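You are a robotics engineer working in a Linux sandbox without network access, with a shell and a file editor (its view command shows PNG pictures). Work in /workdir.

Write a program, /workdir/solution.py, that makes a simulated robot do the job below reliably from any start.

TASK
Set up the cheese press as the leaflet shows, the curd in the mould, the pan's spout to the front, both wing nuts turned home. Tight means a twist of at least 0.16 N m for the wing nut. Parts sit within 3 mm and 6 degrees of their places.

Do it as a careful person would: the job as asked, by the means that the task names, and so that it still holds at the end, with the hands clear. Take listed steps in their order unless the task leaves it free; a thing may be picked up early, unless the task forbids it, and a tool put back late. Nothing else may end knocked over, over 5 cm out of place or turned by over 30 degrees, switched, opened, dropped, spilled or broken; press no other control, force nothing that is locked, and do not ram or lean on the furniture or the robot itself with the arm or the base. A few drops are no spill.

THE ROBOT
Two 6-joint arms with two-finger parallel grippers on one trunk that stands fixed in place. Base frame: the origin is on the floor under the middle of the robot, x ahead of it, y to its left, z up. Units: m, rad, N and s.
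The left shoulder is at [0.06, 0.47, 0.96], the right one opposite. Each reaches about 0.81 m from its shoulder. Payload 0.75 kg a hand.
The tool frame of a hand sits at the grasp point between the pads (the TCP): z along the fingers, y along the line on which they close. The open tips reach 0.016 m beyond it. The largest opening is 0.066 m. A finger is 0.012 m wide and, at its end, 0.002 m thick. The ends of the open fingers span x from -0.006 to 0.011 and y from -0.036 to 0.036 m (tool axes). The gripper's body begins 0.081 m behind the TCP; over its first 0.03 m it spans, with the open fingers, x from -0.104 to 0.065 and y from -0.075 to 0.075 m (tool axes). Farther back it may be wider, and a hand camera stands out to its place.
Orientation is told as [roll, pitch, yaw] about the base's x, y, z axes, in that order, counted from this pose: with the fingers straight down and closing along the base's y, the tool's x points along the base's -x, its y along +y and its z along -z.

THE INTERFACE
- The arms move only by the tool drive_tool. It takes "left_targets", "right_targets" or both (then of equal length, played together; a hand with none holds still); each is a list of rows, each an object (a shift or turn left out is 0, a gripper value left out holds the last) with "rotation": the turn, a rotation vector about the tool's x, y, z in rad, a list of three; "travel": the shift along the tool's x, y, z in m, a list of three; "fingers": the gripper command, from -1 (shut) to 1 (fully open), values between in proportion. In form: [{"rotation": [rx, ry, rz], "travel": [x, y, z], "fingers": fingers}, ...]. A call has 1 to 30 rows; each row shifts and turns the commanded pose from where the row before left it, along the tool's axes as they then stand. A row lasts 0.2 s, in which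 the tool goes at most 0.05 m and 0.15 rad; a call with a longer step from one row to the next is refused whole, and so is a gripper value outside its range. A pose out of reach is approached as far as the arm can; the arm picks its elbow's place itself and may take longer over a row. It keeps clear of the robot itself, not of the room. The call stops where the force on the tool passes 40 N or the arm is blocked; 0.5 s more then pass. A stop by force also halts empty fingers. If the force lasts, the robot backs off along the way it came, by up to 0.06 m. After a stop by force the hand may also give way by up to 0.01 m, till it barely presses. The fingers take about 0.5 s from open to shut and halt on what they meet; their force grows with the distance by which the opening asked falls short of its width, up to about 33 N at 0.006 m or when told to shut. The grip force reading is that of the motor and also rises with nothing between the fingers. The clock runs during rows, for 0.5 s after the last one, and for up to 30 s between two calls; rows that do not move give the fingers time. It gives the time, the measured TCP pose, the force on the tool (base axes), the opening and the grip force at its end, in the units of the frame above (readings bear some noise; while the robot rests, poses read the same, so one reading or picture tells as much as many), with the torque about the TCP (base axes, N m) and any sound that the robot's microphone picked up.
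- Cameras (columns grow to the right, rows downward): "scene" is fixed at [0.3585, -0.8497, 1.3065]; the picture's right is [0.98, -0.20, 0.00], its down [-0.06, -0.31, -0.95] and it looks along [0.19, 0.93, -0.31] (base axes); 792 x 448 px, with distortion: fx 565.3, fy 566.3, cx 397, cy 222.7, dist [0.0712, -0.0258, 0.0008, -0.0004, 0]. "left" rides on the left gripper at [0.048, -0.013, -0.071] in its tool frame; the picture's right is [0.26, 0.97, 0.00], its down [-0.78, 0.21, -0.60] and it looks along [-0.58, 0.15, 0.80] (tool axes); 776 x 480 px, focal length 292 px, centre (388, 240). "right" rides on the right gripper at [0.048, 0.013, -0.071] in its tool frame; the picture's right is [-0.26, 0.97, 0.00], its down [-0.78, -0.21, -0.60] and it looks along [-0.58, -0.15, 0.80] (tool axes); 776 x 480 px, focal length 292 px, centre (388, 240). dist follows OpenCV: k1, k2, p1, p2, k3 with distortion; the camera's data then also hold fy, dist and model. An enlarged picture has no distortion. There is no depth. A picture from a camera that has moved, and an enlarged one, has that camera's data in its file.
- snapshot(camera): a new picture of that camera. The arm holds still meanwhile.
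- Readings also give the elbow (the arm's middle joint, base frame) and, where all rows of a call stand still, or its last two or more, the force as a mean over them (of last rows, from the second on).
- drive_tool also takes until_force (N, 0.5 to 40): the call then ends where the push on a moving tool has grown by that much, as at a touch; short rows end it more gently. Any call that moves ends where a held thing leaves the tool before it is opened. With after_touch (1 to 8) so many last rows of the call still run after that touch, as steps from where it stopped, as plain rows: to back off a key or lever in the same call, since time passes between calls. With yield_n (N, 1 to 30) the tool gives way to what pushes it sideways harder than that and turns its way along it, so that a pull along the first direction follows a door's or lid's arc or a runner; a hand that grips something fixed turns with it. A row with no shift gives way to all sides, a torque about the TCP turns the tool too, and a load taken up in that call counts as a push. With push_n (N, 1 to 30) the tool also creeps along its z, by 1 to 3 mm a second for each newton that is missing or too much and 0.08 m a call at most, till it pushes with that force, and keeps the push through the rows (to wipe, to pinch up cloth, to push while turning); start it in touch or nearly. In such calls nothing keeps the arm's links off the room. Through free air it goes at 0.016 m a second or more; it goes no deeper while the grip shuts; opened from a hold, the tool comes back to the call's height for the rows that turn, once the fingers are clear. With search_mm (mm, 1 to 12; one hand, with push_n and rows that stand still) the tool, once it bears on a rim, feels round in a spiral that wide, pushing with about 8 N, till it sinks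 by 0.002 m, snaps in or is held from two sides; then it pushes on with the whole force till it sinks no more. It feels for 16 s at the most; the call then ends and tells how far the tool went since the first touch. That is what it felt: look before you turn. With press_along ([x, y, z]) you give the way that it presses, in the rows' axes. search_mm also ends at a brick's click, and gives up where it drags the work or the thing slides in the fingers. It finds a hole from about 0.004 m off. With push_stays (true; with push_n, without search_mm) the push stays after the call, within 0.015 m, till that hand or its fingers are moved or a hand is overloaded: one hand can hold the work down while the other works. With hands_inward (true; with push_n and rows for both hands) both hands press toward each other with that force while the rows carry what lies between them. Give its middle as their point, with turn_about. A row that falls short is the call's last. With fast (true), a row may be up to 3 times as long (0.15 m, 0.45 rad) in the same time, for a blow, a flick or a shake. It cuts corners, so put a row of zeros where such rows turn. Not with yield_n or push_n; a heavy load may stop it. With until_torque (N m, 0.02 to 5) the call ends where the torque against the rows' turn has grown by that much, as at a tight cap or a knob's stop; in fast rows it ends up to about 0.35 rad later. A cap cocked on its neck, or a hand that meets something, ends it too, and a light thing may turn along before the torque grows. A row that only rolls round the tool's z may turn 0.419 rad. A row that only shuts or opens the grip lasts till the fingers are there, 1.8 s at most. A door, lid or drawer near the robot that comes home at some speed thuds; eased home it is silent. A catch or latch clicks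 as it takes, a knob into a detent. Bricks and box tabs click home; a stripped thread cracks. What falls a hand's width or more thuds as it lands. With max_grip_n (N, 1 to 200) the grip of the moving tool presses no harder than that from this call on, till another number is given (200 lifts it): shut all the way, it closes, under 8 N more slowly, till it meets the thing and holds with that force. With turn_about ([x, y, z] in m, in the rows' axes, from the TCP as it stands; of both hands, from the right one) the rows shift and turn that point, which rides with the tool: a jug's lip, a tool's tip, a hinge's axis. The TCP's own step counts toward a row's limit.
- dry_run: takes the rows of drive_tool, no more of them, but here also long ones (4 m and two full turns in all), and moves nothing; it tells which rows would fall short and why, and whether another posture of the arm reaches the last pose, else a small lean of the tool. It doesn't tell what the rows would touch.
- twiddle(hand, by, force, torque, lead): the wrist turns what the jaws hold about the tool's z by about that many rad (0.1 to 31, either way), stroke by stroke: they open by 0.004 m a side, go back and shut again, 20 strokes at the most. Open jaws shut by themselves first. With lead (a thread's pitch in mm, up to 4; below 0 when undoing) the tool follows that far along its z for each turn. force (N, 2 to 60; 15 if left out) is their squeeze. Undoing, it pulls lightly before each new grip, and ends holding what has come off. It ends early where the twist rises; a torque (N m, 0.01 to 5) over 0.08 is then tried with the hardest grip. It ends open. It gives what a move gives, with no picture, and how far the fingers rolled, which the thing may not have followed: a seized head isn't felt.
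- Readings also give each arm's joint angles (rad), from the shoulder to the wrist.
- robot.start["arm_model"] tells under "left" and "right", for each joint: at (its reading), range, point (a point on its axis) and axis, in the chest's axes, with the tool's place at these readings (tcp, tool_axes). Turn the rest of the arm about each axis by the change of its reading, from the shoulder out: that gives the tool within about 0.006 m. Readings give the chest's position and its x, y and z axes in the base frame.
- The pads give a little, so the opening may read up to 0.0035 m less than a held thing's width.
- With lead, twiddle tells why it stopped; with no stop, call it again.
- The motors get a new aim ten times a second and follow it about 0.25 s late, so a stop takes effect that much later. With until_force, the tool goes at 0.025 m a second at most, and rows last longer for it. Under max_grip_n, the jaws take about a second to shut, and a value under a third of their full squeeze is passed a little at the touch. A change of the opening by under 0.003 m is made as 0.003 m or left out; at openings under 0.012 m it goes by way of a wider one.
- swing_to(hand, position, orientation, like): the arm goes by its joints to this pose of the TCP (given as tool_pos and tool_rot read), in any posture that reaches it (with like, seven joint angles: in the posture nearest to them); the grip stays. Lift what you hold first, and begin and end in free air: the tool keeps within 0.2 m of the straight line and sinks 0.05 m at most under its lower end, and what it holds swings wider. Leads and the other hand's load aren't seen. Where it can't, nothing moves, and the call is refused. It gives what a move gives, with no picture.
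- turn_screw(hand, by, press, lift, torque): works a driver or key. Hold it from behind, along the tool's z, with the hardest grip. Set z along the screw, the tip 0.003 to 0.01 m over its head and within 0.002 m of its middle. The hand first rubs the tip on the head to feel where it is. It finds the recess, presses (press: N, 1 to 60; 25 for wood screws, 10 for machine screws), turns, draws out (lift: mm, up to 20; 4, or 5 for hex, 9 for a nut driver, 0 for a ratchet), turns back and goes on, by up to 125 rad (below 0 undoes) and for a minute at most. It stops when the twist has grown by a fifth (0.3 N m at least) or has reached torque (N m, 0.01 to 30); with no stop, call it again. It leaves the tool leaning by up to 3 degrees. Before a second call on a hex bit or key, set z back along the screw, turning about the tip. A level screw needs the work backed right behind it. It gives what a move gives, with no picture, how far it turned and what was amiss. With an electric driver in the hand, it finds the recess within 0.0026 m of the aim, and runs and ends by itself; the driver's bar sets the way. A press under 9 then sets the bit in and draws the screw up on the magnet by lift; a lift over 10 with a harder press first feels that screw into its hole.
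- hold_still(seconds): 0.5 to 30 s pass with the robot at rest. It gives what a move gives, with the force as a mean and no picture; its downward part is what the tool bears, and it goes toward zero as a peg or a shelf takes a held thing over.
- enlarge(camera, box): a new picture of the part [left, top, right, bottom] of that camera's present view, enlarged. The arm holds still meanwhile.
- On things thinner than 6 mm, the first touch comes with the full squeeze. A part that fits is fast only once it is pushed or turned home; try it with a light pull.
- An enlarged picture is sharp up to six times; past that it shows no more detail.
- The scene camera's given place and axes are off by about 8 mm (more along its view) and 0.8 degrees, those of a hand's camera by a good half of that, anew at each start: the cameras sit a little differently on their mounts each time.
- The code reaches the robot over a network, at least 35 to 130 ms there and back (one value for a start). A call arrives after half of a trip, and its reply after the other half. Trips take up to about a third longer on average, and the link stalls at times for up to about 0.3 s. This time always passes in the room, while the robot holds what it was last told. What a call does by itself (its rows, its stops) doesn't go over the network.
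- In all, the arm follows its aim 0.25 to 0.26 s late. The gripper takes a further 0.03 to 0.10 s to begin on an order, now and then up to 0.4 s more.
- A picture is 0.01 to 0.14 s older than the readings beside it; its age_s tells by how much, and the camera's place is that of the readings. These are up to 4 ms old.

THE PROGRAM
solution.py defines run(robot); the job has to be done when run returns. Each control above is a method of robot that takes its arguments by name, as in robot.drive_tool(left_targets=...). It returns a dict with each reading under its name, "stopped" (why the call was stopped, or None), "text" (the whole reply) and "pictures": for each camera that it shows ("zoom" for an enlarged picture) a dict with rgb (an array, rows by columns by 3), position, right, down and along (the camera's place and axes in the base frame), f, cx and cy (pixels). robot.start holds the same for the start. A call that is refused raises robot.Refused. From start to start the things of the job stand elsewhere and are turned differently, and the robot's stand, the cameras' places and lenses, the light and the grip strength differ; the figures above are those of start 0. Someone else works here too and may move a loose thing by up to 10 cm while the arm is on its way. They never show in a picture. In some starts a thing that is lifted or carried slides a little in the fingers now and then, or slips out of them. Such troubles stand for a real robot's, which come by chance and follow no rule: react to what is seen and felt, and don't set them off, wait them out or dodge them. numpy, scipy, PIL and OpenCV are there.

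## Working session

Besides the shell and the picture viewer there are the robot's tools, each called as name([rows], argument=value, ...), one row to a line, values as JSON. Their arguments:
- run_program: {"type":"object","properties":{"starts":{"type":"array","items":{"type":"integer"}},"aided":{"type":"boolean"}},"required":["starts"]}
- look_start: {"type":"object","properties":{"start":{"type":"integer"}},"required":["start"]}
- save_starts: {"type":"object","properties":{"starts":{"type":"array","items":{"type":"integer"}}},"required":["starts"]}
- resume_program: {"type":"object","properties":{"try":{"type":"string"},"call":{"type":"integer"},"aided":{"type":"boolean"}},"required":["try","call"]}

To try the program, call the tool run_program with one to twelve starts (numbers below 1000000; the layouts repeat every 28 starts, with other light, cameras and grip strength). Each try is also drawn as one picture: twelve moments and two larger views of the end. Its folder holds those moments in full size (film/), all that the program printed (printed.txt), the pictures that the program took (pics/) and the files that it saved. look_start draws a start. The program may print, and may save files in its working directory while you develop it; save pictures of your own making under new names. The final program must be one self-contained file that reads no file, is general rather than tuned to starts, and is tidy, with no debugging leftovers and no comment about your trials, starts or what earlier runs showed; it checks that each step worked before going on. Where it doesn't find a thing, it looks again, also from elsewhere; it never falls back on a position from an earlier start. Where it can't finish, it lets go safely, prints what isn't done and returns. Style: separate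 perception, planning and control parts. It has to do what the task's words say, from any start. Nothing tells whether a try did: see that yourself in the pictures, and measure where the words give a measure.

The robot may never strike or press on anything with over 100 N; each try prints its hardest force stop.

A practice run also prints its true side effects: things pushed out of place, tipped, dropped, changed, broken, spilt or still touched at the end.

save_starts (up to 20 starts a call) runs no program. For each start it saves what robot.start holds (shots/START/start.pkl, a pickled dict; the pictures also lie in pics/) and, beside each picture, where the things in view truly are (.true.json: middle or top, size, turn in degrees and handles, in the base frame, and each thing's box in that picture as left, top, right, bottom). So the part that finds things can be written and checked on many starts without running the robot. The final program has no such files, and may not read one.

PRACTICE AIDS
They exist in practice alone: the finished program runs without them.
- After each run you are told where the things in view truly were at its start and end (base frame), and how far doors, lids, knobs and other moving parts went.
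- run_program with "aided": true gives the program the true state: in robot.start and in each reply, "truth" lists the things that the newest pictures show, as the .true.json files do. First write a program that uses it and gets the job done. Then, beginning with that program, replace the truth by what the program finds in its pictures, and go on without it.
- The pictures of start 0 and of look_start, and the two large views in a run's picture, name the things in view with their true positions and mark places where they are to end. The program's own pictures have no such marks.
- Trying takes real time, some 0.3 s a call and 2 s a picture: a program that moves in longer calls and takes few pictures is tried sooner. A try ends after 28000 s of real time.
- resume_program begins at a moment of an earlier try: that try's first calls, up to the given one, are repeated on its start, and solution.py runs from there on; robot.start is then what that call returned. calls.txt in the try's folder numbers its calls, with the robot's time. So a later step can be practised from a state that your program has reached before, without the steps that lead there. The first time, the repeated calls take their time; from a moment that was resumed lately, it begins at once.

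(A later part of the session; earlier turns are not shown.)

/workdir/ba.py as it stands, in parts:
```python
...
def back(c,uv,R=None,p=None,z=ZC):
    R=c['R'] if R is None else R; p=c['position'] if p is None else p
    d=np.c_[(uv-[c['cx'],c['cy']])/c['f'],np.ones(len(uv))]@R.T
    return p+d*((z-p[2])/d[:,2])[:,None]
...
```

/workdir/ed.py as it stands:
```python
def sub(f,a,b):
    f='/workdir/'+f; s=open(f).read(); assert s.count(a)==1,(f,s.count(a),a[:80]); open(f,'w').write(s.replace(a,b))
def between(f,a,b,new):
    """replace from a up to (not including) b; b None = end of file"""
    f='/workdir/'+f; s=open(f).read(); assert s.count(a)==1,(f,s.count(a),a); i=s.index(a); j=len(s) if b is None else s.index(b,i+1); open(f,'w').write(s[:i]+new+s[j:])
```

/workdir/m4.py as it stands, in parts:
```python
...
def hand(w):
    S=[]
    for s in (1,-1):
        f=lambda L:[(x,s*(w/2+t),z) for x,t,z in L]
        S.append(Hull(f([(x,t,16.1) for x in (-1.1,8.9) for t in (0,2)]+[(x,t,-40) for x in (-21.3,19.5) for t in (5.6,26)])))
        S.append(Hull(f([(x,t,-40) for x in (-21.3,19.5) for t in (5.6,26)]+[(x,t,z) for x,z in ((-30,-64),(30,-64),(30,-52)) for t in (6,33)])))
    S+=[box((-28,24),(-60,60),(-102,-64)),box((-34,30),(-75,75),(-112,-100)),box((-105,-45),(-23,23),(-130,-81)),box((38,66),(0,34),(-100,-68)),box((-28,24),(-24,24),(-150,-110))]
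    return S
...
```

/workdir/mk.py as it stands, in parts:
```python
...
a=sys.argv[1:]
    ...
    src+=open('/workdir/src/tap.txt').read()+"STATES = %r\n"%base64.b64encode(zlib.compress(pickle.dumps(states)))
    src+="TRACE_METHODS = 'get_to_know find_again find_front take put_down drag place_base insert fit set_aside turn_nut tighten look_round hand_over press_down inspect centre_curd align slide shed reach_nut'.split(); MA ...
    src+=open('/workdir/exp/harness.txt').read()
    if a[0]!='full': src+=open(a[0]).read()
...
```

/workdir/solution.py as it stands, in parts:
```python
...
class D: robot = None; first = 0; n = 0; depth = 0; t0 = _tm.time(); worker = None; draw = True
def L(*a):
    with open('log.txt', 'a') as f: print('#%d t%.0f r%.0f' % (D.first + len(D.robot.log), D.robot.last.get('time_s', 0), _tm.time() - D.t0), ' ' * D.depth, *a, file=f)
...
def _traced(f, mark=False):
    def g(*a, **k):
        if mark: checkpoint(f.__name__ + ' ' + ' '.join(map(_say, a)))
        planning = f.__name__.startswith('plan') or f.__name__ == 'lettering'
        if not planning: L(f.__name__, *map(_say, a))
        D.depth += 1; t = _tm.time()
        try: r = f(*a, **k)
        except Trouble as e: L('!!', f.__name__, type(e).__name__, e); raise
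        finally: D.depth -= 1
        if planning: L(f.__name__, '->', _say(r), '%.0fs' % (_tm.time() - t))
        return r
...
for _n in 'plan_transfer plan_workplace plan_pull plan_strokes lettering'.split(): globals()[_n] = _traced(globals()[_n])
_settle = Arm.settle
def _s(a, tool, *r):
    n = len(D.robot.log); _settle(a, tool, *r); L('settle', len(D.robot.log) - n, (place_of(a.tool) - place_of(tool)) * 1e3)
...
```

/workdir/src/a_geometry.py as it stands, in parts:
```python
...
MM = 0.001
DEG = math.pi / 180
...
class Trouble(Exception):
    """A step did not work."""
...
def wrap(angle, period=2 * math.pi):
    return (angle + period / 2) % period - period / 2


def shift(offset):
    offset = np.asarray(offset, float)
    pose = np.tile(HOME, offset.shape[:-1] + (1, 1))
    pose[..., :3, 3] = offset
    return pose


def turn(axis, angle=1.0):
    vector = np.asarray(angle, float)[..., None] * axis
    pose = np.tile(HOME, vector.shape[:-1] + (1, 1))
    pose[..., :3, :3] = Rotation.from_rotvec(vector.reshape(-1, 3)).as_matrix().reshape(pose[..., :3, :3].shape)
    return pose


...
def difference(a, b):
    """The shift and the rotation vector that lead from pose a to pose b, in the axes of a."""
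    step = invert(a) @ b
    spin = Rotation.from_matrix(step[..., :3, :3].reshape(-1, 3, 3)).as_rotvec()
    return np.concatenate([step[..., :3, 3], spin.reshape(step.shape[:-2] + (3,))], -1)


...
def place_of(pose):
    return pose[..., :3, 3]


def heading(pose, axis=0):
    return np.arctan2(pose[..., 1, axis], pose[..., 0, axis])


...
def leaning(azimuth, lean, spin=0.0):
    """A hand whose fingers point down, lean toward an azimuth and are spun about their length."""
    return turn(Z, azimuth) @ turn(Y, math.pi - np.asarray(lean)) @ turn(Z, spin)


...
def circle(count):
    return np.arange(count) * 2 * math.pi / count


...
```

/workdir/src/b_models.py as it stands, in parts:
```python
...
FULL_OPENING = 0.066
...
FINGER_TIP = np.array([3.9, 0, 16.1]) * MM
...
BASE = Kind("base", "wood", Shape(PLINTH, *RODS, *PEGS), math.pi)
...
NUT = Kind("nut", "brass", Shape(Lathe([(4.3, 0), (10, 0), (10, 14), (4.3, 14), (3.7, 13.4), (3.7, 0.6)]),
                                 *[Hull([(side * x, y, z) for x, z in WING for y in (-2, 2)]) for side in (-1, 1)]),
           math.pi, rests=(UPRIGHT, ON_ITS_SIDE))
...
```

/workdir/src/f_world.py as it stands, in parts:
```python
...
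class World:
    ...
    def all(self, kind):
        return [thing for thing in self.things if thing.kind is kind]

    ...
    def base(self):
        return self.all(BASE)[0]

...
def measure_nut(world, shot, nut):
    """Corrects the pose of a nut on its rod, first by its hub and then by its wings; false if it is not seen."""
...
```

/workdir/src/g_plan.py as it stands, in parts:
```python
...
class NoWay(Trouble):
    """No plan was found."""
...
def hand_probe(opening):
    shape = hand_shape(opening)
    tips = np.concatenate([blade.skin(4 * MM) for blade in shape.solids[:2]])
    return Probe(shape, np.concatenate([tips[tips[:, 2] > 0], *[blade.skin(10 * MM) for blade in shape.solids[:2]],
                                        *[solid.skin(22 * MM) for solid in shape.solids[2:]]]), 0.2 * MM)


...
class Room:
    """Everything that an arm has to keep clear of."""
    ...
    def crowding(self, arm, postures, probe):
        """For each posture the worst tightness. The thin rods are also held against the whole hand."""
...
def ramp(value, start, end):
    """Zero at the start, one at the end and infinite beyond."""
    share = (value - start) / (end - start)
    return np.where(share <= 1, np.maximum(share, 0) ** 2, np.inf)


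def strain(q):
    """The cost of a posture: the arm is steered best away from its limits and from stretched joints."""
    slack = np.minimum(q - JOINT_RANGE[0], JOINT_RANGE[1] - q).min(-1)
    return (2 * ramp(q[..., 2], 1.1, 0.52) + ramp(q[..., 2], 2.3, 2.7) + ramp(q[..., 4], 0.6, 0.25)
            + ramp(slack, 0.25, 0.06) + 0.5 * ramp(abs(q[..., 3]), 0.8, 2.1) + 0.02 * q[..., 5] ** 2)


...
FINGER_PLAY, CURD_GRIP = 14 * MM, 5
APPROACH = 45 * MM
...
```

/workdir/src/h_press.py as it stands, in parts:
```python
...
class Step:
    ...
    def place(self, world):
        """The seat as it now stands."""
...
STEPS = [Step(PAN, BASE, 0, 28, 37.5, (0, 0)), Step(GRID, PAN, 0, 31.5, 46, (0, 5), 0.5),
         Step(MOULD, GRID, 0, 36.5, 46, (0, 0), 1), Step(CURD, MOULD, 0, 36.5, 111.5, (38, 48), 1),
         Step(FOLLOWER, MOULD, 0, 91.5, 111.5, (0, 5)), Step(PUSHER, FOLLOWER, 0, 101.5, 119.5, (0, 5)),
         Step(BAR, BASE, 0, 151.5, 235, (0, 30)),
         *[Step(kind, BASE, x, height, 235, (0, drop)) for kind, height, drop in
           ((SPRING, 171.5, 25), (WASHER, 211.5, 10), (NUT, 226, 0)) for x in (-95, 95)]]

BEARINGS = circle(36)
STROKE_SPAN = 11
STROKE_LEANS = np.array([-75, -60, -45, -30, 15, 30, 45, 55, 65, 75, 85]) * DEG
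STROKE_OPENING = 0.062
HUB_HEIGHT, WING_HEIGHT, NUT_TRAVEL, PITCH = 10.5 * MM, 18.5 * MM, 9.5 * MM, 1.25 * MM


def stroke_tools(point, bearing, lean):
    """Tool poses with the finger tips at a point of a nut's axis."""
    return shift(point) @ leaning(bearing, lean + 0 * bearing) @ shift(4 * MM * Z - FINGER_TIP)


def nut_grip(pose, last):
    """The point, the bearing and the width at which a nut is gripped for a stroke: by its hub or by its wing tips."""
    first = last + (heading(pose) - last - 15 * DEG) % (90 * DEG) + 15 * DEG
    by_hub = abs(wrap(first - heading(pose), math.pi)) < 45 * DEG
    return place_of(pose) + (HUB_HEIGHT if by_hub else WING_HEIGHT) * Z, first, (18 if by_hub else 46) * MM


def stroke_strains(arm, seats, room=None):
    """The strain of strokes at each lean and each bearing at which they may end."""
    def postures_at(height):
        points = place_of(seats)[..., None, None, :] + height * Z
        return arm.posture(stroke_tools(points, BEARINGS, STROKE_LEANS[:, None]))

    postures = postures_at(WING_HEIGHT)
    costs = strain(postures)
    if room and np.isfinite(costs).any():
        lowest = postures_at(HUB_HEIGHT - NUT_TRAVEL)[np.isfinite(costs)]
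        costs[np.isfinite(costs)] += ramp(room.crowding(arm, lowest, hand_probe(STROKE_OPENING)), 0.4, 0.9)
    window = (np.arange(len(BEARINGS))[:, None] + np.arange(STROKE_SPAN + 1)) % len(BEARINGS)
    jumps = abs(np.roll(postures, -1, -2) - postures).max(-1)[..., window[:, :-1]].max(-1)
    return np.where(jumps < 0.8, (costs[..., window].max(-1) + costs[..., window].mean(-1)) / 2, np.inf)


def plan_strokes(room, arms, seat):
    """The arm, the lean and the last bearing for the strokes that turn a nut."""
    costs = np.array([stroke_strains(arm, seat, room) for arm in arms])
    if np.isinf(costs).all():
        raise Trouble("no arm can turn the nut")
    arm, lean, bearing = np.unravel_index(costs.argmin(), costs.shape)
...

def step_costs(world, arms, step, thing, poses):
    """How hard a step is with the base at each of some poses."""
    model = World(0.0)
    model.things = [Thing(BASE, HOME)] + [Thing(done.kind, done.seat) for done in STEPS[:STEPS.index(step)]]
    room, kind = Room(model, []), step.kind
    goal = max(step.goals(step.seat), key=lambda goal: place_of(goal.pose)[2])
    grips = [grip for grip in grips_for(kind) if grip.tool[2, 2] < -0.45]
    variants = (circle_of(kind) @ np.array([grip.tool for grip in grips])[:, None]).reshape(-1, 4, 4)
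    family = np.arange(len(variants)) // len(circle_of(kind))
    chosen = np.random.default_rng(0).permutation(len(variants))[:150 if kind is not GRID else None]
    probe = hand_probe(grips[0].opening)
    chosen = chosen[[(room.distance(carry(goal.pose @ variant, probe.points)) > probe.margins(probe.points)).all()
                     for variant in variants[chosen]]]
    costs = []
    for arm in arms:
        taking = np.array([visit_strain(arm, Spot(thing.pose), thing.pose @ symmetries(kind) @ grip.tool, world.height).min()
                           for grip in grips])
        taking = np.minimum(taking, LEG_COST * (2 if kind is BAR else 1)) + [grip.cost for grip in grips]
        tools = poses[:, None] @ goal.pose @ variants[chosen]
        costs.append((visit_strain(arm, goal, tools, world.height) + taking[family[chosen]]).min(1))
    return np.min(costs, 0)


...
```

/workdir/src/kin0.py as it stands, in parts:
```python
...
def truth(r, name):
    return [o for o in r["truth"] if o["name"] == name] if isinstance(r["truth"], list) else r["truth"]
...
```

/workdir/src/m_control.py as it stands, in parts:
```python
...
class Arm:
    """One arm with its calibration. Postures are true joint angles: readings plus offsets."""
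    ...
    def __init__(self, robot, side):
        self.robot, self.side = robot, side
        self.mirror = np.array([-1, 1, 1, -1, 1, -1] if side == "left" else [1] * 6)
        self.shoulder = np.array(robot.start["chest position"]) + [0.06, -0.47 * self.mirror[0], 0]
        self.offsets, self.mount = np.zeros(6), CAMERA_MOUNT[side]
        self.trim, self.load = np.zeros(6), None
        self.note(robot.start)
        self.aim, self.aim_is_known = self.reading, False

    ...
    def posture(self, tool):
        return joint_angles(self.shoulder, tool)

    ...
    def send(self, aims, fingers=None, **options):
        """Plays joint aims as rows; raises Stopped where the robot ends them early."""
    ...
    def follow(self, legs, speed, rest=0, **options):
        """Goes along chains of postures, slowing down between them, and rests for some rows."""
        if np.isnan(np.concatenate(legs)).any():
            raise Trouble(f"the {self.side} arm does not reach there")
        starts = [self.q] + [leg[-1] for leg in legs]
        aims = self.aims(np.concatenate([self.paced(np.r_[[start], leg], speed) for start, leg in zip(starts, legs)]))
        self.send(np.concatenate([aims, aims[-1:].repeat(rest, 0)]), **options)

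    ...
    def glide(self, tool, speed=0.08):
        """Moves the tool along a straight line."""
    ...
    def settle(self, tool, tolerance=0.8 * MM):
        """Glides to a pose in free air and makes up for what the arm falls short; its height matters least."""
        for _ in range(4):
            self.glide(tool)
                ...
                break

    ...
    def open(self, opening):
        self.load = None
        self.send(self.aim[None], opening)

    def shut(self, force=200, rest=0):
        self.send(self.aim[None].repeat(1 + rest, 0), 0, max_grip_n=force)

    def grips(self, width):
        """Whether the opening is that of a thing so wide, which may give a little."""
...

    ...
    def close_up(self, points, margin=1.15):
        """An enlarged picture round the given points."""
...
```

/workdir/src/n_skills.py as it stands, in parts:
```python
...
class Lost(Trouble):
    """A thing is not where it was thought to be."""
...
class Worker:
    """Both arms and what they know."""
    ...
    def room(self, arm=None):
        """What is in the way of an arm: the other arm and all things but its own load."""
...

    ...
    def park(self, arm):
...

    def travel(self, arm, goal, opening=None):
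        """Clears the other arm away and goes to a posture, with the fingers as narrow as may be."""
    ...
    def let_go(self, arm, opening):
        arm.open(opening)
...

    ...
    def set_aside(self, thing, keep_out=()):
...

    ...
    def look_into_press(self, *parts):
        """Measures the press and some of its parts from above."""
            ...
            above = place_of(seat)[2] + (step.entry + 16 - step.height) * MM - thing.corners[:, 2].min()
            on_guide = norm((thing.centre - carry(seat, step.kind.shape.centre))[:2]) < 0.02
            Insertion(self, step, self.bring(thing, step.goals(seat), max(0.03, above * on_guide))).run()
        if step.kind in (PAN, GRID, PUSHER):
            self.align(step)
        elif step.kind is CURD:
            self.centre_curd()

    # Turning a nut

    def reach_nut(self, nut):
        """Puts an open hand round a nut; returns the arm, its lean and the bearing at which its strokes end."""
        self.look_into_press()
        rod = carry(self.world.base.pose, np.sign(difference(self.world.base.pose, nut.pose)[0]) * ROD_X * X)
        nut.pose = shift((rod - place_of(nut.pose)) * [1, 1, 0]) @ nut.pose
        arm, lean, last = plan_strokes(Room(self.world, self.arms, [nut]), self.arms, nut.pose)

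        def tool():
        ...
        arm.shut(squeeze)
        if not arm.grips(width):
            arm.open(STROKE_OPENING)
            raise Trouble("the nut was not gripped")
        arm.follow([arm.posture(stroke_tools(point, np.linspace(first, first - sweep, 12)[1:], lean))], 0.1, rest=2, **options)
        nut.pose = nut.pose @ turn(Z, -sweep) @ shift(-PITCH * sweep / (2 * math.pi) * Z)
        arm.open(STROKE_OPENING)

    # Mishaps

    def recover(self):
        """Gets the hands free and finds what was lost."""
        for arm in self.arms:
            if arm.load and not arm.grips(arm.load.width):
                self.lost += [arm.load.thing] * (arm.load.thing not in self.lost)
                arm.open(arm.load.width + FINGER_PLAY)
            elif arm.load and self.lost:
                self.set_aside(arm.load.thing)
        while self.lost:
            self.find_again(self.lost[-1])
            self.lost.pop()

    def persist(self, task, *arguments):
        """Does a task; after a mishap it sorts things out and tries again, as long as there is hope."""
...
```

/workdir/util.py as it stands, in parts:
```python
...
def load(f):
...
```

```bash
cd /workdir; cat src/f_world.py
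```

```text
# ---- What is known of the workplace ------------------------------------------------------

@dataclass(eq=False)
class Thing:
    kind: Kind
    pose: np.ndarray

    @property
    def body(self):
        return self.kind.shape, self.pose

    @property
    def centre(self):
        return carry(self.pose, self.kind.shape.centre)

    @property
    def corners(self):
        return carry(self.pose, self.kind.shape.corners)

    def distance(self, points):
        return self.kind.shape.distance(carry(invert(self.pose), points))


@dataclass
class Load:
    """A held thing: its pose in the tool frame and its width there; its pose when it last slid, and how well it was seen."""
    thing: Thing
    pose: np.ndarray
    width: float
    anchor: np.ndarray = None
    support: float = 0.5


class World:
    """The counter, the things on it and the backdrop: the leaflet and whatever else stands behind the work."""
    BACKDROP_SLOPE = 0.4

    def __init__(self, height):
        self.height, self.things, self.fixtures = height, [], []
        self.seated = {}
        self.front, self.side = None, None
        self.chart, self.backdrop = None, None

    def all(self, kind):
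        return [thing for thing in self.things if thing.kind is kind]

    @property
    def base(self):
        return self.all(BASE)[0]

    @property
    def press(self):
        return [self.base, *self.seated.values()]

    @property
    def stack(self):
        """The parts of the press that stay put: the bar rocks on the pusher, with all that it carries."""
        return [self.base, *[part for step, part in self.seated.items() if not step.on_rod]]

    def part(self, kind):
        return next(part for part in self.press if part.kind is kind)

    def move_press(self, pose):
        """Takes the parts that are seated along with the base."""
        for part in self.seated.values():
            part.pose = levelled(pose) @ invert(self.base.pose) @ part.pose
        self.base.pose = levelled(pose)

    def with_pose(self, thing, pose):
        """A copy in which one thing stands elsewhere."""
        world = copy.copy(self)
        world.things = [Thing(other.kind, pose) if other is thing else other for other in self.things]
        return world

    def without(self, thing):
        world = copy.copy(self)
        world.things = [other for other in self.things if other is not thing]
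        return world

    def bodies(self, without=()):
        return [thing.body for thing in self.things if thing not in without] + self.fixtures

    def hiding(self, shots, things):
        """The bodies that may hide some things in pictures; a camera's own load is among the shot's blockers."""
        return self.bodies([*things, *self.all(BOARD), *[shot.arm.load.thing for shot in shots if shot.arm.load]])

    def ground(self, points):
        """The height of the counter, board, rest or plinth under points."""
        points = np.atleast_2d(points)
        floors = [board.body for board in self.all(BOARD)] + [(PLINTH, base.pose) for base in self.all(BASE)]
        heights = np.full(len(points), self.height)
        for shape, pose in floors + [body for body in self.fixtures if body[0] is RESTS]:
            top = shape.corners[:, 2].max()
            probes = carry(invert(pose), points) * [1, 1, 0] + (top - MM) * Z
            heights = np.where(shape.distance(probes) < 0, np.maximum(heights, self.height + top), heights)
        return heights

    def room_behind(self, points):
        """How far points are from the backdrop."""
        if self.backdrop is None:
            return np.ones(len(points))
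        sheared = points[:, :2] - np.outer(points[:, 2] - self.height, [self.BACKDROP_SLOPE, 0])
        return map_coordinates(self.backdrop, self.chart.pixel(sheared).T[::-1], order=0, mode="nearest")

    def has_room_for(self, thing):
        """Whether a thing could be there: near the boards, before the backdrop and in no other thing."""
        centre = thing.centre[None]
        for other in self.things:
            solid = {BOARD: None, BASE: PLINTH}.get(other.kind, other.kind.shape.hull)
            if solid and Placed(solid, other.pose).distance(centre)[0] < (-5 if other.kind is BASE else 6) * MM:
                return False
        if self.backdrop is None:
            return centre[0, 0] < 0.7
        return (self.room_behind(centre)[0] > -0.05 and centre[0, 0] > self.front - 0.02
                and min(board.distance(centre)[0] for board in self.all(BOARD)) < 0.22)

    def chart_counter(self, survey):
        """Finds the counter's edges, which are a little beyond the boards, and the backdrop."""
        self.chart, dark = survey.chart, survey.share("dark", 0)
        spots = np.dstack([self.chart.spots, np.full(self.chart.spots.shape[:2], self.height + 5 * MM)])
        x, y = spots[:, 0, 0], spots[0, :, 1]
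        near, self.side = np.min([board.corners[:, :2].min(0) for board in self.all(BOARD)], 0)
        beyond = (np.median(dark[:, abs(y) < 0.3], axis=1) < 0.5) & (x < near - 0.01)
        self.front = np.clip(x[beyond].max(initial=0), near - 0.045, near - 0.012)
        known = np.min([thing.distance(spots.reshape(-1, 3)) for thing in self.things], 0).reshape(dark.shape) < 8 * MM
        behind = np.outer(x > min(board.centre[0] for board in self.all(BOARD)) + 0.135, y > self.side - 0.07)
        foreign = cv2.morphologyEx(np.uint8((dark < 0.25) & behind & ~known), cv2.MORPH_OPEN, np.ones((15, 15)))
        foreign = cv2.morphologyEx(np.maximum.accumulate(foreign, 0), cv2.MORPH_CLOSE, np.ones((1, 41)))
        self.backdrop = (distance_transform_edt(1 - foreign) - distance_transform_edt(foreign)) * self.chart.cell

    def chart_fixtures(self, survey):
        """One of the boards carries two rests and two stakes."""
        wood = survey.share("wood", 20 * MM)
        marks = np.array([solid.corners.mean(0) for solid in STAKES.solids + RESTS.solids])
        marks = np.r_[marks[:2], marks[2:] + 16 * MM * X, marks[2:] - 16 * MM * X]
        poses = [board.pose @ turn(Z, angle) for board in self.all(BOARD) for angle in (0, math.pi)]
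        pose = max(poses, key=lambda pose: np.median(map_coordinates(wood, survey.chart.pixel(carry(pose, marks)).T[::-1])))
        self.fixtures = [(RESTS, pose), (STAKES, pose)]


SURE, DOUBTFUL = 0.48, 0.25


def best_heading(views, shape, pose, angles, others=()):
    """Of some turns of a round thing about its axis, the one at which the pictures show its spout, tab or wings."""
    feature, turned = Shape(*shape.solids[1:]), pose @ turn(Z, angles)
    traces = [trace_body(views, feature, pose, pose, 4 * MM, [(shape, pose), *others], 2 * MM) for pose in turned]
    scores = np.array([matched_edges(trace, np.zeros(6), 1.2)[1].sum() / (trace.weight.sum() + 10) if trace else 0
                       for trace in traces])
    return turned[(np.roll(scores, 1) + 2 * scores + np.roll(scores, -1)).argmax()]


def measure_afresh(world, shots, kind, pose):
    """Fits a thing from a rough guess; returns it with the share of its edges that were found."""
    shape, centre = kind.shape, carry(pose, kind.shape.centre)
    ground = world.ground(centre)[0]
    pose = shift((ground - world.height) * Z) @ pose
    views, others = best_views(shots, np.array([*centre[:2], ground + 0.01]), 5), world.bodies(world.all(BOARD))
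    propped = world.ground(carry(pose, shape.corners * 1.1)).max() > ground and kind not in (BASE, BOARD)
    tilt = 10 * DEG if propped or slant(pose) > 1 else 1 * DEG
    reach = np.clip(shape.radius / 4, 6 * MM, 12 * MM)
    spread = np.r_[reach / 2, reach / 2, 4 * MM if propped else 1 * MM, tilt, tilt, 10 * DEG]
    pose, support = fit_pose(views, shape, pose, spread, [reach, reach / 2, 3 * MM], others=others)
    if kind.period == 2 * math.pi:
        pose = best_heading(views, shape, pose, circle(120), others)
    pose, support = fit_pose(views, shape, pose, spread / 2, np.array([4, 2, 1.5]) * MM, others=others)
    shown, whole = (sum(len(visible_edges(view, shape, pose, hiding)[0]) for view in views) for hiding in (others, ()))
    return Thing(kind, pose), support * min(1, len(views) / 2, 1.5 * shown / max(whole, 1))


def search(world, survey, kind, near=None):
    """Things of a kind that are not yet known, with their support: first the sure ones, then the doubtful."""
    doubtful = []
    for _, pose in sorted(survey.guesses(kind), key=lambda guess: -guess[0]):
        guess = Thing(kind, pose)
        if world.has_room_for(guess) and (near is None or norm(guess.centre[:2] - near[:2]) < 0.2):
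            thing, support = measure_afresh(world, survey.shots, kind, pose)
            if support > SURE and world.has_room_for(thing):
                yield thing, support
            else:
                doubtful.append((thing, support))
            if len(doubtful) > 0.6 / kind.shape.radius:
                break
    for thing, support in sorted(doubtful, key=lambda find: -find[1])[:4]:
        if support > DOUBTFUL and world.has_room_for(thing):
            yield thing, support


# ---- Keeping track of things ---------------------------------------------------------------

SEEN, FAINT = 0.3, 0.22


def doubt(across, upward, tilt, spin):
    """How far a pose may be off, from millimetres and degrees."""
    return np.array([across * MM, across * MM, upward * MM, tilt * DEG, tilt * DEG, spin * DEG])


def narrowing(reach):
    """Search widths that halve down to a millimetre."""
    return [*reach * MM / 2.0 ** np.arange(math.ceil(math.log2(reach))), MM]


def measure_thing(world, shots, thing, spread, reach, enough=SEEN):
    """Corrects the pose of a thing from pictures; false if they do not show it there.

    The pan's heading hangs on its shiny spout alone, so it is left to best_heading. A spring's outline
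    tells neither its tilt nor its distance, and a washer that is seen edge on tells its tilt poorly.
    """
    sight = unit(thing.centre - shots[-1].eye)
    middle = shift(carry(thing.pose, thing.kind.shape.centre * Z)) @ turn(Z, math.atan2(sight[1], sight[0]))
    spread = spread * {PAN: [1, 1, 1, 1, 1, 0], SPRING: [sight[2] ** 4, 1, 0.3, 0, 0, 1],
                       WASHER: [1, 1, 0.5, 0.15, 0.15, 0]}.get(thing.kind, 1)
    pose, support = seek_pose(shots, *thing.body, spread, narrowing(reach), middle, world.hiding(shots, [thing]))
    if support > enough:
        thing.pose = pose
    return support > enough


def measure_on_guide(world, shots, thing, way):
    """Finds a thing that was let go over its seat: there, or hung up on its way down; false if it is not seen."""
    others, fits = world.hiding(shots, [thing]), []
    for lift in [*np.arange(0, way + 6 * MM, 6 * MM), *[-5 * MM] * (thing.kind in (SPRING, WASHER))]:
        pose = shift(lift * Z) @ thing.pose
        spread = doubt(2, 1.5, 5 if lift else 2, 3 * (thing.kind is not PAN))
        pose, support = fit_pose(shots, thing.kind.shape, pose, spread, narrowing(5), shift(place_of(pose)), others)
        fits.append((pose, support - 0.06 * (lift != 0)))
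        if support > SURE:
            break
    pose, support = max(fits, key=lambda fit: fit[1])
    if support > FAINT:
        thing.pose = pose
    return support > FAINT


def fit_press(world, shots, pose, spread, reach):
    """Fits the base with the parts that are stacked on it."""
    whole = Shape(*[Placed(part.kind.shape, invert(world.base.pose) @ part.pose) for part in world.stack])
    return seek_pose(shots, whole, pose, spread, narrowing(reach), None, world.hiding(shots, world.stack))


def measure_press(world, shots, spread, reach):
    """Corrects the pose of the press; false if the pictures do not show it there."""
    pose, support = fit_press(world, shots, world.base.pose, spread, reach)
    if support > SEEN:
        world.move_press(pose)
    return support > SEEN


def search_press(world, survey):
    """Finds the press after it was moved; false if it is not seen."""
    last, guesses = world.base.pose, sorted(survey.guesses(BASE), key=lambda guess: -guess[0])
    poses = [pose @ turn(Z, math.pi * (pose[:3, 0] @ last[:3, 0] < 0)) for _, pose in guesses
             if norm(place_of(pose) - place_of(last)) < 0.2]
    pose, support = max((fit_press(world, best_views(survey.shots, place_of(pose), 4), pose, doubt(6, 1, 0, 8), 14)
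                         for pose in [last, *poses[:5]]), key=lambda fit: fit[1])
    if support > SEEN:
        world.move_press(pose)
    return support > SEEN


def measure_nut(world, shot, nut):
    """Corrects the pose of a nut on its rod, first by its hub and then by its wings; false if it is not seen."""
    hub, others = Shape(NUT.shape.solids[0]), world.hiding([shot], [nut])
    pose, support = fit_pose([shot], *nut.body, doubt(1, 0.7, 0, 4), narrowing(3), others=others)
    if support < 0.6:
        guess = seek_pose([shot], hub, nut.pose, doubt(2, 1.5, 0, 0), narrowing(6), others=others)[0]
        fits = [fit_pose([shot], NUT.shape, best_heading([shot], NUT.shape, start, circle(60) / 2 - 90 * DEG),
                         doubt(1.5, 1, 0, 4), narrowing(4), others=others) for start in (nut.pose, guess)]
        pose, support = max([(pose, support), *fits], key=lambda fit: fit[1])
    if support > SEEN:
        nut.pose = pose
    return support > SEEN


def measure_load(shot, load):
    """Corrects the pose of a thing in the fingers; false if it is not seen."""
    shape = squeezed_curd(load.pose[1, :3], shot.arm.opening) if load.thing.kind is CURD else load.thing.kind.shape
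    views, pivot = [shot.seen_from(shot.tool)], shift(FINGER_TIP - 4 * MM * Z)
    scale, guess = np.repeat([MM, DEG], 3), load.pose if load.anchor is None else load.anchor
    pose, support = fit_pose(views, shape, guess, scale * [2, 1, 2, 2, 4, 2], narrowing(3), pivot)
    slid = load.anchor is None
    if support < max(SEEN, 0.9 * load.support):
        other = seek_pose(views, shape, load.pose, scale * [5, 1, 5, 3, 10, 3], narrowing(10), pivot)
        if other[1] > support + 0.05:
            (pose, support), slid = other, True
    if support > FAINT:
        load.pose, load.anchor, load.support = pose, pose if slid else guess, support
    return support > FAINT


def lettering(shot, base, side):
    """How much busier the middle of a long side of the plinth is than its ends."""
    x, z = np.meshgrid(np.arange(-100, 100, 0.4), np.arange(9, 18, 0.4))
    points = carry(base.pose, np.stack([x, np.full_like(x, side * 80), z], -1) * MM)
    strip = shot.colours(shot.project(points)[0]).mean((0, 2))
    busy = abs(np.log(strip / np.convolve(strip, np.ones(15) / 15, "same")))
    return np.median(busy[abs(x[0]) < 48]) / np.median(busy[(abs(x[0]) > 60) & (abs(x[0]) < 95)])
```

```bash
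cd /workdir; cat > src/p_turning.py <<'EOF'


class Turning:
    """Turns a nut on its rod with a leaning hand, which grips it by the hub or by the wing tips, whichever is at hand."""

    LOW = 0.222
    SNUG, TIGHT = 0.14, 0.3

    def __init__(self, worker, step):
        self.worker, self.world, self.step = worker, worker.world, step
        self.nut, self.strokes = worker.world.seated[step], None

    @property
    def height(self):
        return difference(self.world.base.pose, self.nut.pose)[2]

    def plan(self, by_wings):
        return plan_strokes(Room(self.world, self.worker.arms, [self.nut]), self.worker.arms, self.nut.pose, by_wings)

    def watch(self):
        if not measure_nut(self.world, self.strokes.arm.close_up(self.nut.corners, 1.8), self.nut):
            raise Lost(self.world.base)

    def reach(self, strokes):
        """Puts an open hand round the nut."""
        self.leave()
        self.strokes, arm = strokes, strokes.arm

        def tool():
            return stroke_tools(place_of(self.nut.pose) + WING_HEIGHT * Z, strokes.middle - 15 * DEG, strokes.lean)

        self.worker.travel(arm, arm.posture(tool() @ shift(-APPROACH * Z)), STROKE_OPENING)
        self.watch()
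        arm.glide(tool())
        self.watch()
        self.face()

    def leave(self):
        if self.strokes:
            self.worker.let_go(self.strokes.arm, STROKE_OPENING)

    def swing(self, point, bearing, speed, **options):
        """Takes the hand round the rod to a bearing."""
        arm = self.strokes.arm
        now = bearing + wrap(heading(arm.tool, 1) - math.pi / 2 - bearing)
        tools = stroke_tools(point, np.linspace(now, bearing, 12)[1:], self.strokes.lean)
        arm.follow([arm.posture(tools)], speed, **options)

    def face(self):
        """Goes to where the next stroke begins, and measures the nut."""
        self.swing(*self.strokes.grip(self.nut.pose)[:2], 0.2, rest=1)
        self.watch()

    def stroke(self, most, speed, torque):
        """Turns the nut clockwise until it resists with a torque; returns how far it went, and how far it should have."""
        arm, nut, before = self.strokes.arm, self.nut, heading(self.nut.pose)
        point, first, width = self.strokes.grip(nut.pose)
        sweep = min(most, max(first - self.strokes.last, 15 * DEG))
        arm.settle(stroke_tools(point, first, self.strokes.lean), 1.2 * MM)
        arm.shut()
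        if not arm.grips(width):
            raise Trouble("the nut was not gripped")
        start = heading(arm.tool, 1)
        with contextlib.suppress(Stopped):
            self.swing(point, first - sweep, speed, rest=2, until_torque=torque)
        turned = wrap(start - heading(arm.tool, 1)) * (torque < self.TIGHT)
        nut.pose = nut.pose @ turn(Z, -turned) @ shift(-PITCH * turned / (2 * math.pi) * Z)
        arm.open(STROKE_OPENING)
        if not arm.aim_is_known:
            arm.swing(arm.q)
        self.face()
        return wrap(before - heading(nut.pose)), sweep

    def run_down(self):
        """Turns the nut until it resists low on the rod."""
        for _ in range(45):
            turned, sweep = self.stroke(math.pi, 0.06, self.SNUG)
            if turned < sweep - 10 * DEG and self.height < self.LOW:
                return
        raise Trouble("the nut does not run down")

    def by_wings(self):
        return self.strokes.grip(self.nut.pose)[2] > NUT_HUB

    def tighten(self):
        """Whether the nut withstands two hard twists in a row.

        The strokes are too short for the wing tips to slip off; round the hub the fingers slip until one meets a wing.
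        """
        if not self.by_wings():
            with contextlib.suppress(NoWay):
                self.reach(self.plan(True))
        firm = 0
        for _ in range(7):
            turned, _ = self.stroke((11 if self.by_wings() else 45) * DEG, 0.03, self.TIGHT)
            firm = firm + 1 if turned < 4 * DEG else 0
            if firm == 2:
                return True
        return False

    def run(self):
        self.worker.look_into_press()
        off = (place_of(self.step.place(self.world)) - place_of(self.nut.pose)) * [1, 1, 0]
        self.nut.pose = shift(off) @ self.nut.pose
        for _ in range(4):
            self.reach(self.plan(False))
            self.run_down()
            if self.tighten():
                return self.leave()
        raise Trouble("the nut does not get tight")
EOF
cat > src/z_job.py <<'EOF'


# ======================================================================================
# THE JOB
# ======================================================================================

def run(robot):
    worker = Worker(robot)
    tasks = [("find the parts", worker.get_to_know),
             ("find the front of the base", worker.find_front),
             ("slide the base within reach", worker.place_base),
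             *[(f"fit the {step.kind.name}", worker.fit, step) for step in STEPS],
             *[("turn a wing nut home", worker.turn_home, step) for step in STEPS if step.kind is NUT]]
    try:
        while tasks:
            worker.persist(*tasks[0][1:])
            tasks.pop(0)
    except Exception as reason:
        print(f"Given up, because {reason}. Not done: {', '.join(task[0] for task in tasks)}.")
    else:
        print("The press is set up and both wing nuts are tight.")
    worker.withdraw()
EOF
python3 - <<'EOF'
from ed import *
between('src/n_skills.py','    # Turning a nut\n','    # Mishaps','''    def turn_home(self, step):
        Turning(self, step).run()

''')
between('src/n_skills.py','    def recover(self):','        while self.lost:','''    def recover(self):
        """Gets the hands free and finds what was lost."""
        for arm in self.arms:
            thing = arm.load and arm.load.thing
            if thing and not arm.grips(arm.load.width):
                self.lost += [thing] * (thing not in self.lost)
                arm.open(arm.load.width + FINGER_PLAY)
            elif arm.is_shut and (not thing or thing in self.world.stack):
                arm.open(arm.opening + 2 * FINGER_PLAY * (not thing) + FINGER_PLAY * bool(thing))
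            elif thing and self.lost:
                self.set_aside(thing)
''')
s=open('src/n_skills.py').read()
s=s.replace("arm.open(arm.opening + 2 * FINGER_PLAY * (not thing) + FINGER_PLAY * bool(thing))","arm.open(arm.opening + FINGER_PLAY if thing else FULL_OPENING)")
s+='''
    def withdraw(self):
        """Lays down what is still held and draws both arms back."""
        self.lost = []
        for arm in self.arms:
            with contextlib.suppress(Trouble):
                self.recover()
                if arm.load:
                    self.persist(self.set_aside, arm.load.thing)
        for arm in self.arms:
            with contextlib.suppress(Trouble):
                if self.world and self.world.backdrop is not None:
                    self.park(arm)
'''
open('src/n_skills.py','w').write(s)
sub('src/m_control.py','''        self.trim, self.load = np.zeros(6), None
''','''        self.trim, self.load, self.is_shut = np.zeros(6), None, False
''')
sub('src/m_control.py','''        self.load = None
        self.send(self.aim[None], opening)''','''        self.load, self.is_shut = None, False
        self.send(self.aim[None], opening)''')
sub('src/m_control.py','''    def shut(self, force=200, rest=0):
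''','''    def shut(self, force=200, rest=0):
        self.is_shut = True
''')
between('src/h_press.py','BEARINGS = circle(36)','def step_costs','''BEARINGS = circle(36)
STROKE_LEANS = np.array([-75, -60, -45, -30, 15, 30, 45, 55, 65, 75, 85]) * DEG
STROKE_OPENING, NUT_HUB, NUT_SPAN = 62 * MM, 18 * MM, 46 * MM
HUB_HEIGHT, WING_HEIGHT, NUT_TRAVEL, PITCH = 10.5 * MM, 18.5 * MM, 9.5 * MM, 1.25 * MM


def stroke_tools(point, bearing, lean):
    """Tool poses with the finger tips at a point of a nut's axis."""
    return shift(point) @ leaning(bearing, lean + 0 * bearing) @ shift(4 * MM * Z - FINGER_TIP)


@dataclass
class Strokes:
    """The arm that turns a nut and its lean; the bearing round which its strokes begin and that at which they end."""
    arm: "Arm"
    lean: float
    middle: float
    last: float

    def grip(self, pose):
        """The point, the bearing and the width at which the nut is gripped next."""
        first = self.middle + wrap(heading(pose) - self.middle, math.pi / 2)
        if abs(wrap(first - heading(pose), math.pi)) < 45 * DEG:
            return place_of(pose) + HUB_HEIGHT * Z, first, NUT_HUB
        return place_of(pose) + WING_HEIGHT * Z, first, NUT_SPAN


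def stroke_strains(arm, seats, room=None, span=11):
    """The strain of strokes over a span of bearings, for each lean and each bearing at which they may end."""
    def postures_at(height):
        points = place_of(seats)[..., None, None, :] + height * Z
        return arm.posture(stroke_tools(points, BEARINGS, STROKE_LEANS[:, None]))

    postures = postures_at(WING_HEIGHT)
    costs = strain(postures)
    if room and np.isfinite(costs).any():
        lowest = postures_at(HUB_HEIGHT - NUT_TRAVEL * (span > 9))[np.isfinite(costs)]
        costs[np.isfinite(costs)] += ramp(room.crowding(arm, lowest, hand_probe(STROKE_OPENING)), 0.4, 0.9)
    window = (np.arange(len(BEARINGS))[:, None] + np.arange(span + 1)) % len(BEARINGS)
    jumps = abs(np.roll(postures, -1, -2) - postures).max(-1)[..., window[:, :-1]].max(-1)
    return np.where(jumps < 0.8, (costs[..., window].max(-1) + costs[..., window].mean(-1)) / 2, np.inf)


def plan_strokes(room, arms, pose, by_wings):
    """Long strokes that run a nut down, or short ones that begin at its wing tips as it now stands."""
    span, middle = (3, 25 * DEG) if by_wings else (11, 60 * DEG)
    costs = np.array([stroke_strains(arm, pose, room, span) for arm in arms])
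    if by_wings:
        costs[..., abs(wrap(heading(pose) + math.pi / 2 - BEARINGS - middle, math.pi)) > 5.1 * DEG] = np.inf
    if np.isinf(costs).all():
        raise NoWay("no arm can turn the nut")
    arm, lean, bearing = np.unravel_index(costs.argmin(), costs.shape)
    return Strokes(arms[arm], STROKE_LEANS[lean], BEARINGS[bearing] + middle, BEARINGS[bearing])


''')
EOF
grep -n "def wrap" -A4 src/a_geometry.py; grep -n "def leaning" -A6 src/a_geometry.py; grep -n "def heading" -A4 src/a_geometry.py; head -40 src/a_geometry.py; cat src/tap.txt
```

```text
48:def wrap(angle, period=2 * math.pi):
49-    return (angle + period / 2) % period - period / 2
50-
51-
52-def shift(offset):
103:def leaning(azimuth, lean, spin=0.0):
104-    """A hand whose fingers point down, lean toward an azimuth and are spun about their length."""
105-    return turn(Z, azimuth) @ turn(Y, math.pi - np.asarray(lean)) @ turn(Z, spin)
106-
107-
108-def combinations(*values):
109-    return [grid.ravel() for grid in np.meshgrid(*values, indexing="ij")]
90:def heading(pose, axis=0):
91-    return np.arctan2(pose[..., 1, axis], pose[..., 0, axis])
92-
93-
94-def slant(pose):
"""Sets up the cheese press as its leaflet shows.

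The file has these parts:
  GEOMETRY    poses, the arms' kinematics and the shapes of the hand and of the parts
  PERCEPTION  calibration of the arms and cameras, finding and measuring the parts
  PLANNING    grasps, regrasps, free paths and a working place for the press
  CONTROL     precise moves of the soft arms
  THE JOB     the leaflet's steps, each checked before the next

Lengths are in metres, but in millimetres in the tables of shapes. A pose is a 4 x 4 matrix.
"""
import contextlib
import copy
import functools
import itertools
import math
from dataclasses import dataclass, field

import cv2
import numpy as np
from numpy.linalg import inv as invert
from numpy.linalg import norm
from scipy.ndimage import distance_transform_edt, map_coordinates
from scipy.sparse import csr_matrix
from scipy.sparse.csgraph import dijkstra
from scipy.spatial import ConvexHull
from scipy.spatial.distance import cdist
from scipy.spatial.transform import Rotation

# ======================================================================================
# GEOMETRY
# ======================================================================================

MM = 0.001
DEG = math.pi / 180
X, Y, Z = np.eye(3)
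HOME = np.eye(4)


class Trouble(Exception):


# ---- development only ----
import pickle as _pk, time as _tm, traceback as _tb
class Tap:
    def __init__(s, robot):
        s._r = robot; s.start = robot.start; s.Refused = robot.Refused; s.log = []; s.last = robot.start; s.truth = {}; s._see(robot.start)
    def _see(s, r):
        if r.get("truth"): s.truth_now = r["truth"]
    def __getattr__(s, name):
        f = getattr(s._r, name)
        def g(**kw):
            t = _tm.time(); r = f(**kw); s._see(r)
            e = {k: v for k, v in r.items() if k != "pictures"}
            e["pictures"] = {c: {k: v for k, v in p.items() if k != "rgb"} for c, p in r.get("pictures", {}).items()}
            e.update(n=len(s.log) + 1, name=name, kw=kw, real=_tm.time() - t, wall=t); s.log.append(e)
            if "time_s" in r: s.last = r
            return r
        return g
    def save(s): _pk.dump(s.log, open("log.pkl", "wb"))
np.set_printoptions(precision=2, suppress=True, linewidth=200)
```

```bash
cd /workdir; python3 - <<'EOF'
from ed import *
sub('src/h_press.py',"postures_at(HUB_HEIGHT - NUT_TRAVEL * (span > 9))","postures_at(HUB_HEIGHT - NUT_TRAVEL)")
between('src/h_press.py','def plan_strokes(','    if np.isinf(costs).all():','''def plan_strokes(room, arms, seat, wings=None):
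    """Long strokes that run a nut down, or, given the heading of its wings, short ones that begin at their tips."""
    span, middle = (11, 60 * DEG) if wings is None else (3, 25 * DEG)
    costs = np.array([stroke_strains(arm, seat, room, span) for arm in arms])
    if wings is not None:
        costs[..., abs(wrap(wings + math.pi / 2 - BEARINGS - middle, math.pi)) > 5.1 * DEG] = np.inf
''')
sub('src/p_turning.py','''    def plan(self, by_wings):
        return plan_strokes(Room(self.world, self.worker.arms, [self.nut]), self.worker.arms, self.nut.pose, by_wings)
''','''    def plan(self, wings=None):
        arms = self.worker.arms
        return plan_strokes(Room(self.world, arms, [self.nut]), arms, self.step.place(self.world), wings)
''')
sub('src/p_turning.py','self.plan(True)','self.plan(heading(self.nut.pose))')
sub('src/p_turning.py','self.plan(False)','self.plan()')
sub('src/p_turning.py','''    def stroke(self, most, speed, torque):
        """Turns the nut clockwise until it resists with a torque; returns how far it went, and how far it should have."""''','''    def stroke(self, most, likely, speed, torque):
        """Turns the nut clockwise until it resists with a torque; returns how far it went, and how far it should have."""''')
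sub('src/p_turning.py',"turned = wrap(start - heading(arm.tool, 1)) * (torque < self.TIGHT)","turned = min(wrap(start - heading(arm.tool, 1)), likely)")
sub('src/p_turning.py',"self.stroke(math.pi, 0.06, self.SNUG)","self.stroke(math.pi, math.pi, 0.06, self.SNUG)")
sub('src/p_turning.py',"* DEG, 0.03, self.TIGHT)","* DEG, 5 * DEG, 0.03, self.TIGHT)")
sub('mk.py',"set_aside turn_nut tighten look_round hand_over press_down inspect centre_curd align slide shed reach_nut'.split(); MARKS = ('fit', 'place_base', 'turn_nut', 'find_front', 'inspect')","set_aside turn_home look_round hand_over centre_curd align slide shed withdraw'.split(); MARKS = ('fit', 'place_base', 'turn_home', 'find_front', 'withdraw')")
sub('exp/harness.txt',"_settle = Arm.settle\n","""for _n in 'run_down tighten reach'.split(): setattr(Turning, _n, _traced(getattr(Turning, _n)))
_stroke, _tswing = Turning.stroke, Turning.swing
def _tsw(s, *a, **k):
    try: _tswing(s, *a, **k)
    finally:
        if 'until_torque' in k: D.note = 'w%.1f Mz %.2f %s %s' % (s.strokes.arm.opening * 1e3, s.strokes.arm.moment[2], (D.robot.last.get('stopped') or '')[10:62].replace(' hand): the', ''), D.robot.last.get('sound') or '')
def _st(s, *a):
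    kind = 'WING' if s.by_wings() else 'hub'; r = _stroke(s, *a)
    t = min(truth(NUT), key=lambda t: norm(np.array(t['centre']) - s.nut.centre), default=None); b = truth(BASE)
    L('STROKE', kind, a[-1], '%.0f/%.0f h%.1f y%.0f' % (r[0] / DEG, r[1] / DEG, s.height * 1e3, heading(s.nut.pose) / DEG), t and b and 'TRUE z%.0f y%.0f b%.0f' % ((t['foot_top_z'][0] - b[0]['foot_top_z'][0]) * 1e3, t['yaw'], b[0]['yaw']), D.note)
    return r
Turning.stroke, Turning.swing = _st, _tsw
_settle = Arm.settle
""")
sub('exp/harness.txt',"        except Trouble as e: L('!!', f.__name__, type(e).__name__, e); raise\n","        except Trouble as e: L('!!', f.__name__, type(e).__name__, e); raise\n        except Exception: L('!! CRASH', _tb.format_exc()); raise\n")
EOF
sed -n '/def _say/,/^def _traced/p' exp/harness.txt | head -5; cat lg.py; python3 mk.py full
```

```text
def _say(x):
    if isinstance(x, Thing): return '%s%s t%d' % (x.kind.name, (x.centre * 1e3).round(), slant(x.pose) / DEG)
    if isinstance(x, Step): return 'step%d:%s' % (STEPS.index(x), x.kind.name)
    if isinstance(x, Arm): return x.side
    if isinstance(x, Insertion): return '%s %s off %s' % (x.arm.side, x.part.kind.name, (x.off_by(0).mean(0) * 1e3).round(1))
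"""lg.py RUN [from [to]] [-a]: compact log"""
import sys,re
a=[x for x in sys.argv[1:] if x[0]!='-']; ALL='-a' in sys.argv; BRIEF='-b' in sys.argv
lo=int(a[1]) if len(a)>1 else 0; hi=int(a[2]) if len(a)>2 else 1e9
prev=None
for l in open('/workdir/runs/%s/log.txt'%a[0]):
    m=re.match(r'#(\d+) t(\d+) r(\d+) +(.*)',l)
    if not m: continue
    n,t,r,x=int(m[1]),m[2],m[3],m[4]
    if not lo<=n<=hi: continue
    x=re.sub(r'\[ +','[',re.sub(r' +',' ',x)); x=re.sub(r'(\d)\.([ \]])',r'\1\2',x)
    f=re.match(r'fit(\d+) (\w*) (\w+) v(\d+) sup (\S+) d \[(.*?)\] \[(.*?)\]',x)
    if f:
        d=[float(v) for v in f[6].split()]; ro=[float(v) for v in f[7].split()]
        if BRIEF or not (ALL or float(f[5])<.4 or max(map(abs,d))>2.2 or max(map(abs,ro))>3): continue
        x='f%s %s %s %s %s | %s'%(f[1],f[2][:1],f[3],f[5][1:],' '.join('%.1f'%v for v in d),' '.join('%.0f'%v for v in ro))
        print(' ',x); continue
    if x.startswith(('settle','plan_transfer','shut','plan_pull')) and not ALL: continue
    if x.startswith('checkpoint'): continue
    if x.startswith('!!'):
        if x[-30:]==prev: continue
        prev=x[-30:]
    else: prev=None
    if BRIEF and x.startswith(('take','insert','drag','put_down','lettering')): continue
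    print('#%d t%s r%s'%(n,t,r),x[:130])
2923 lines
```

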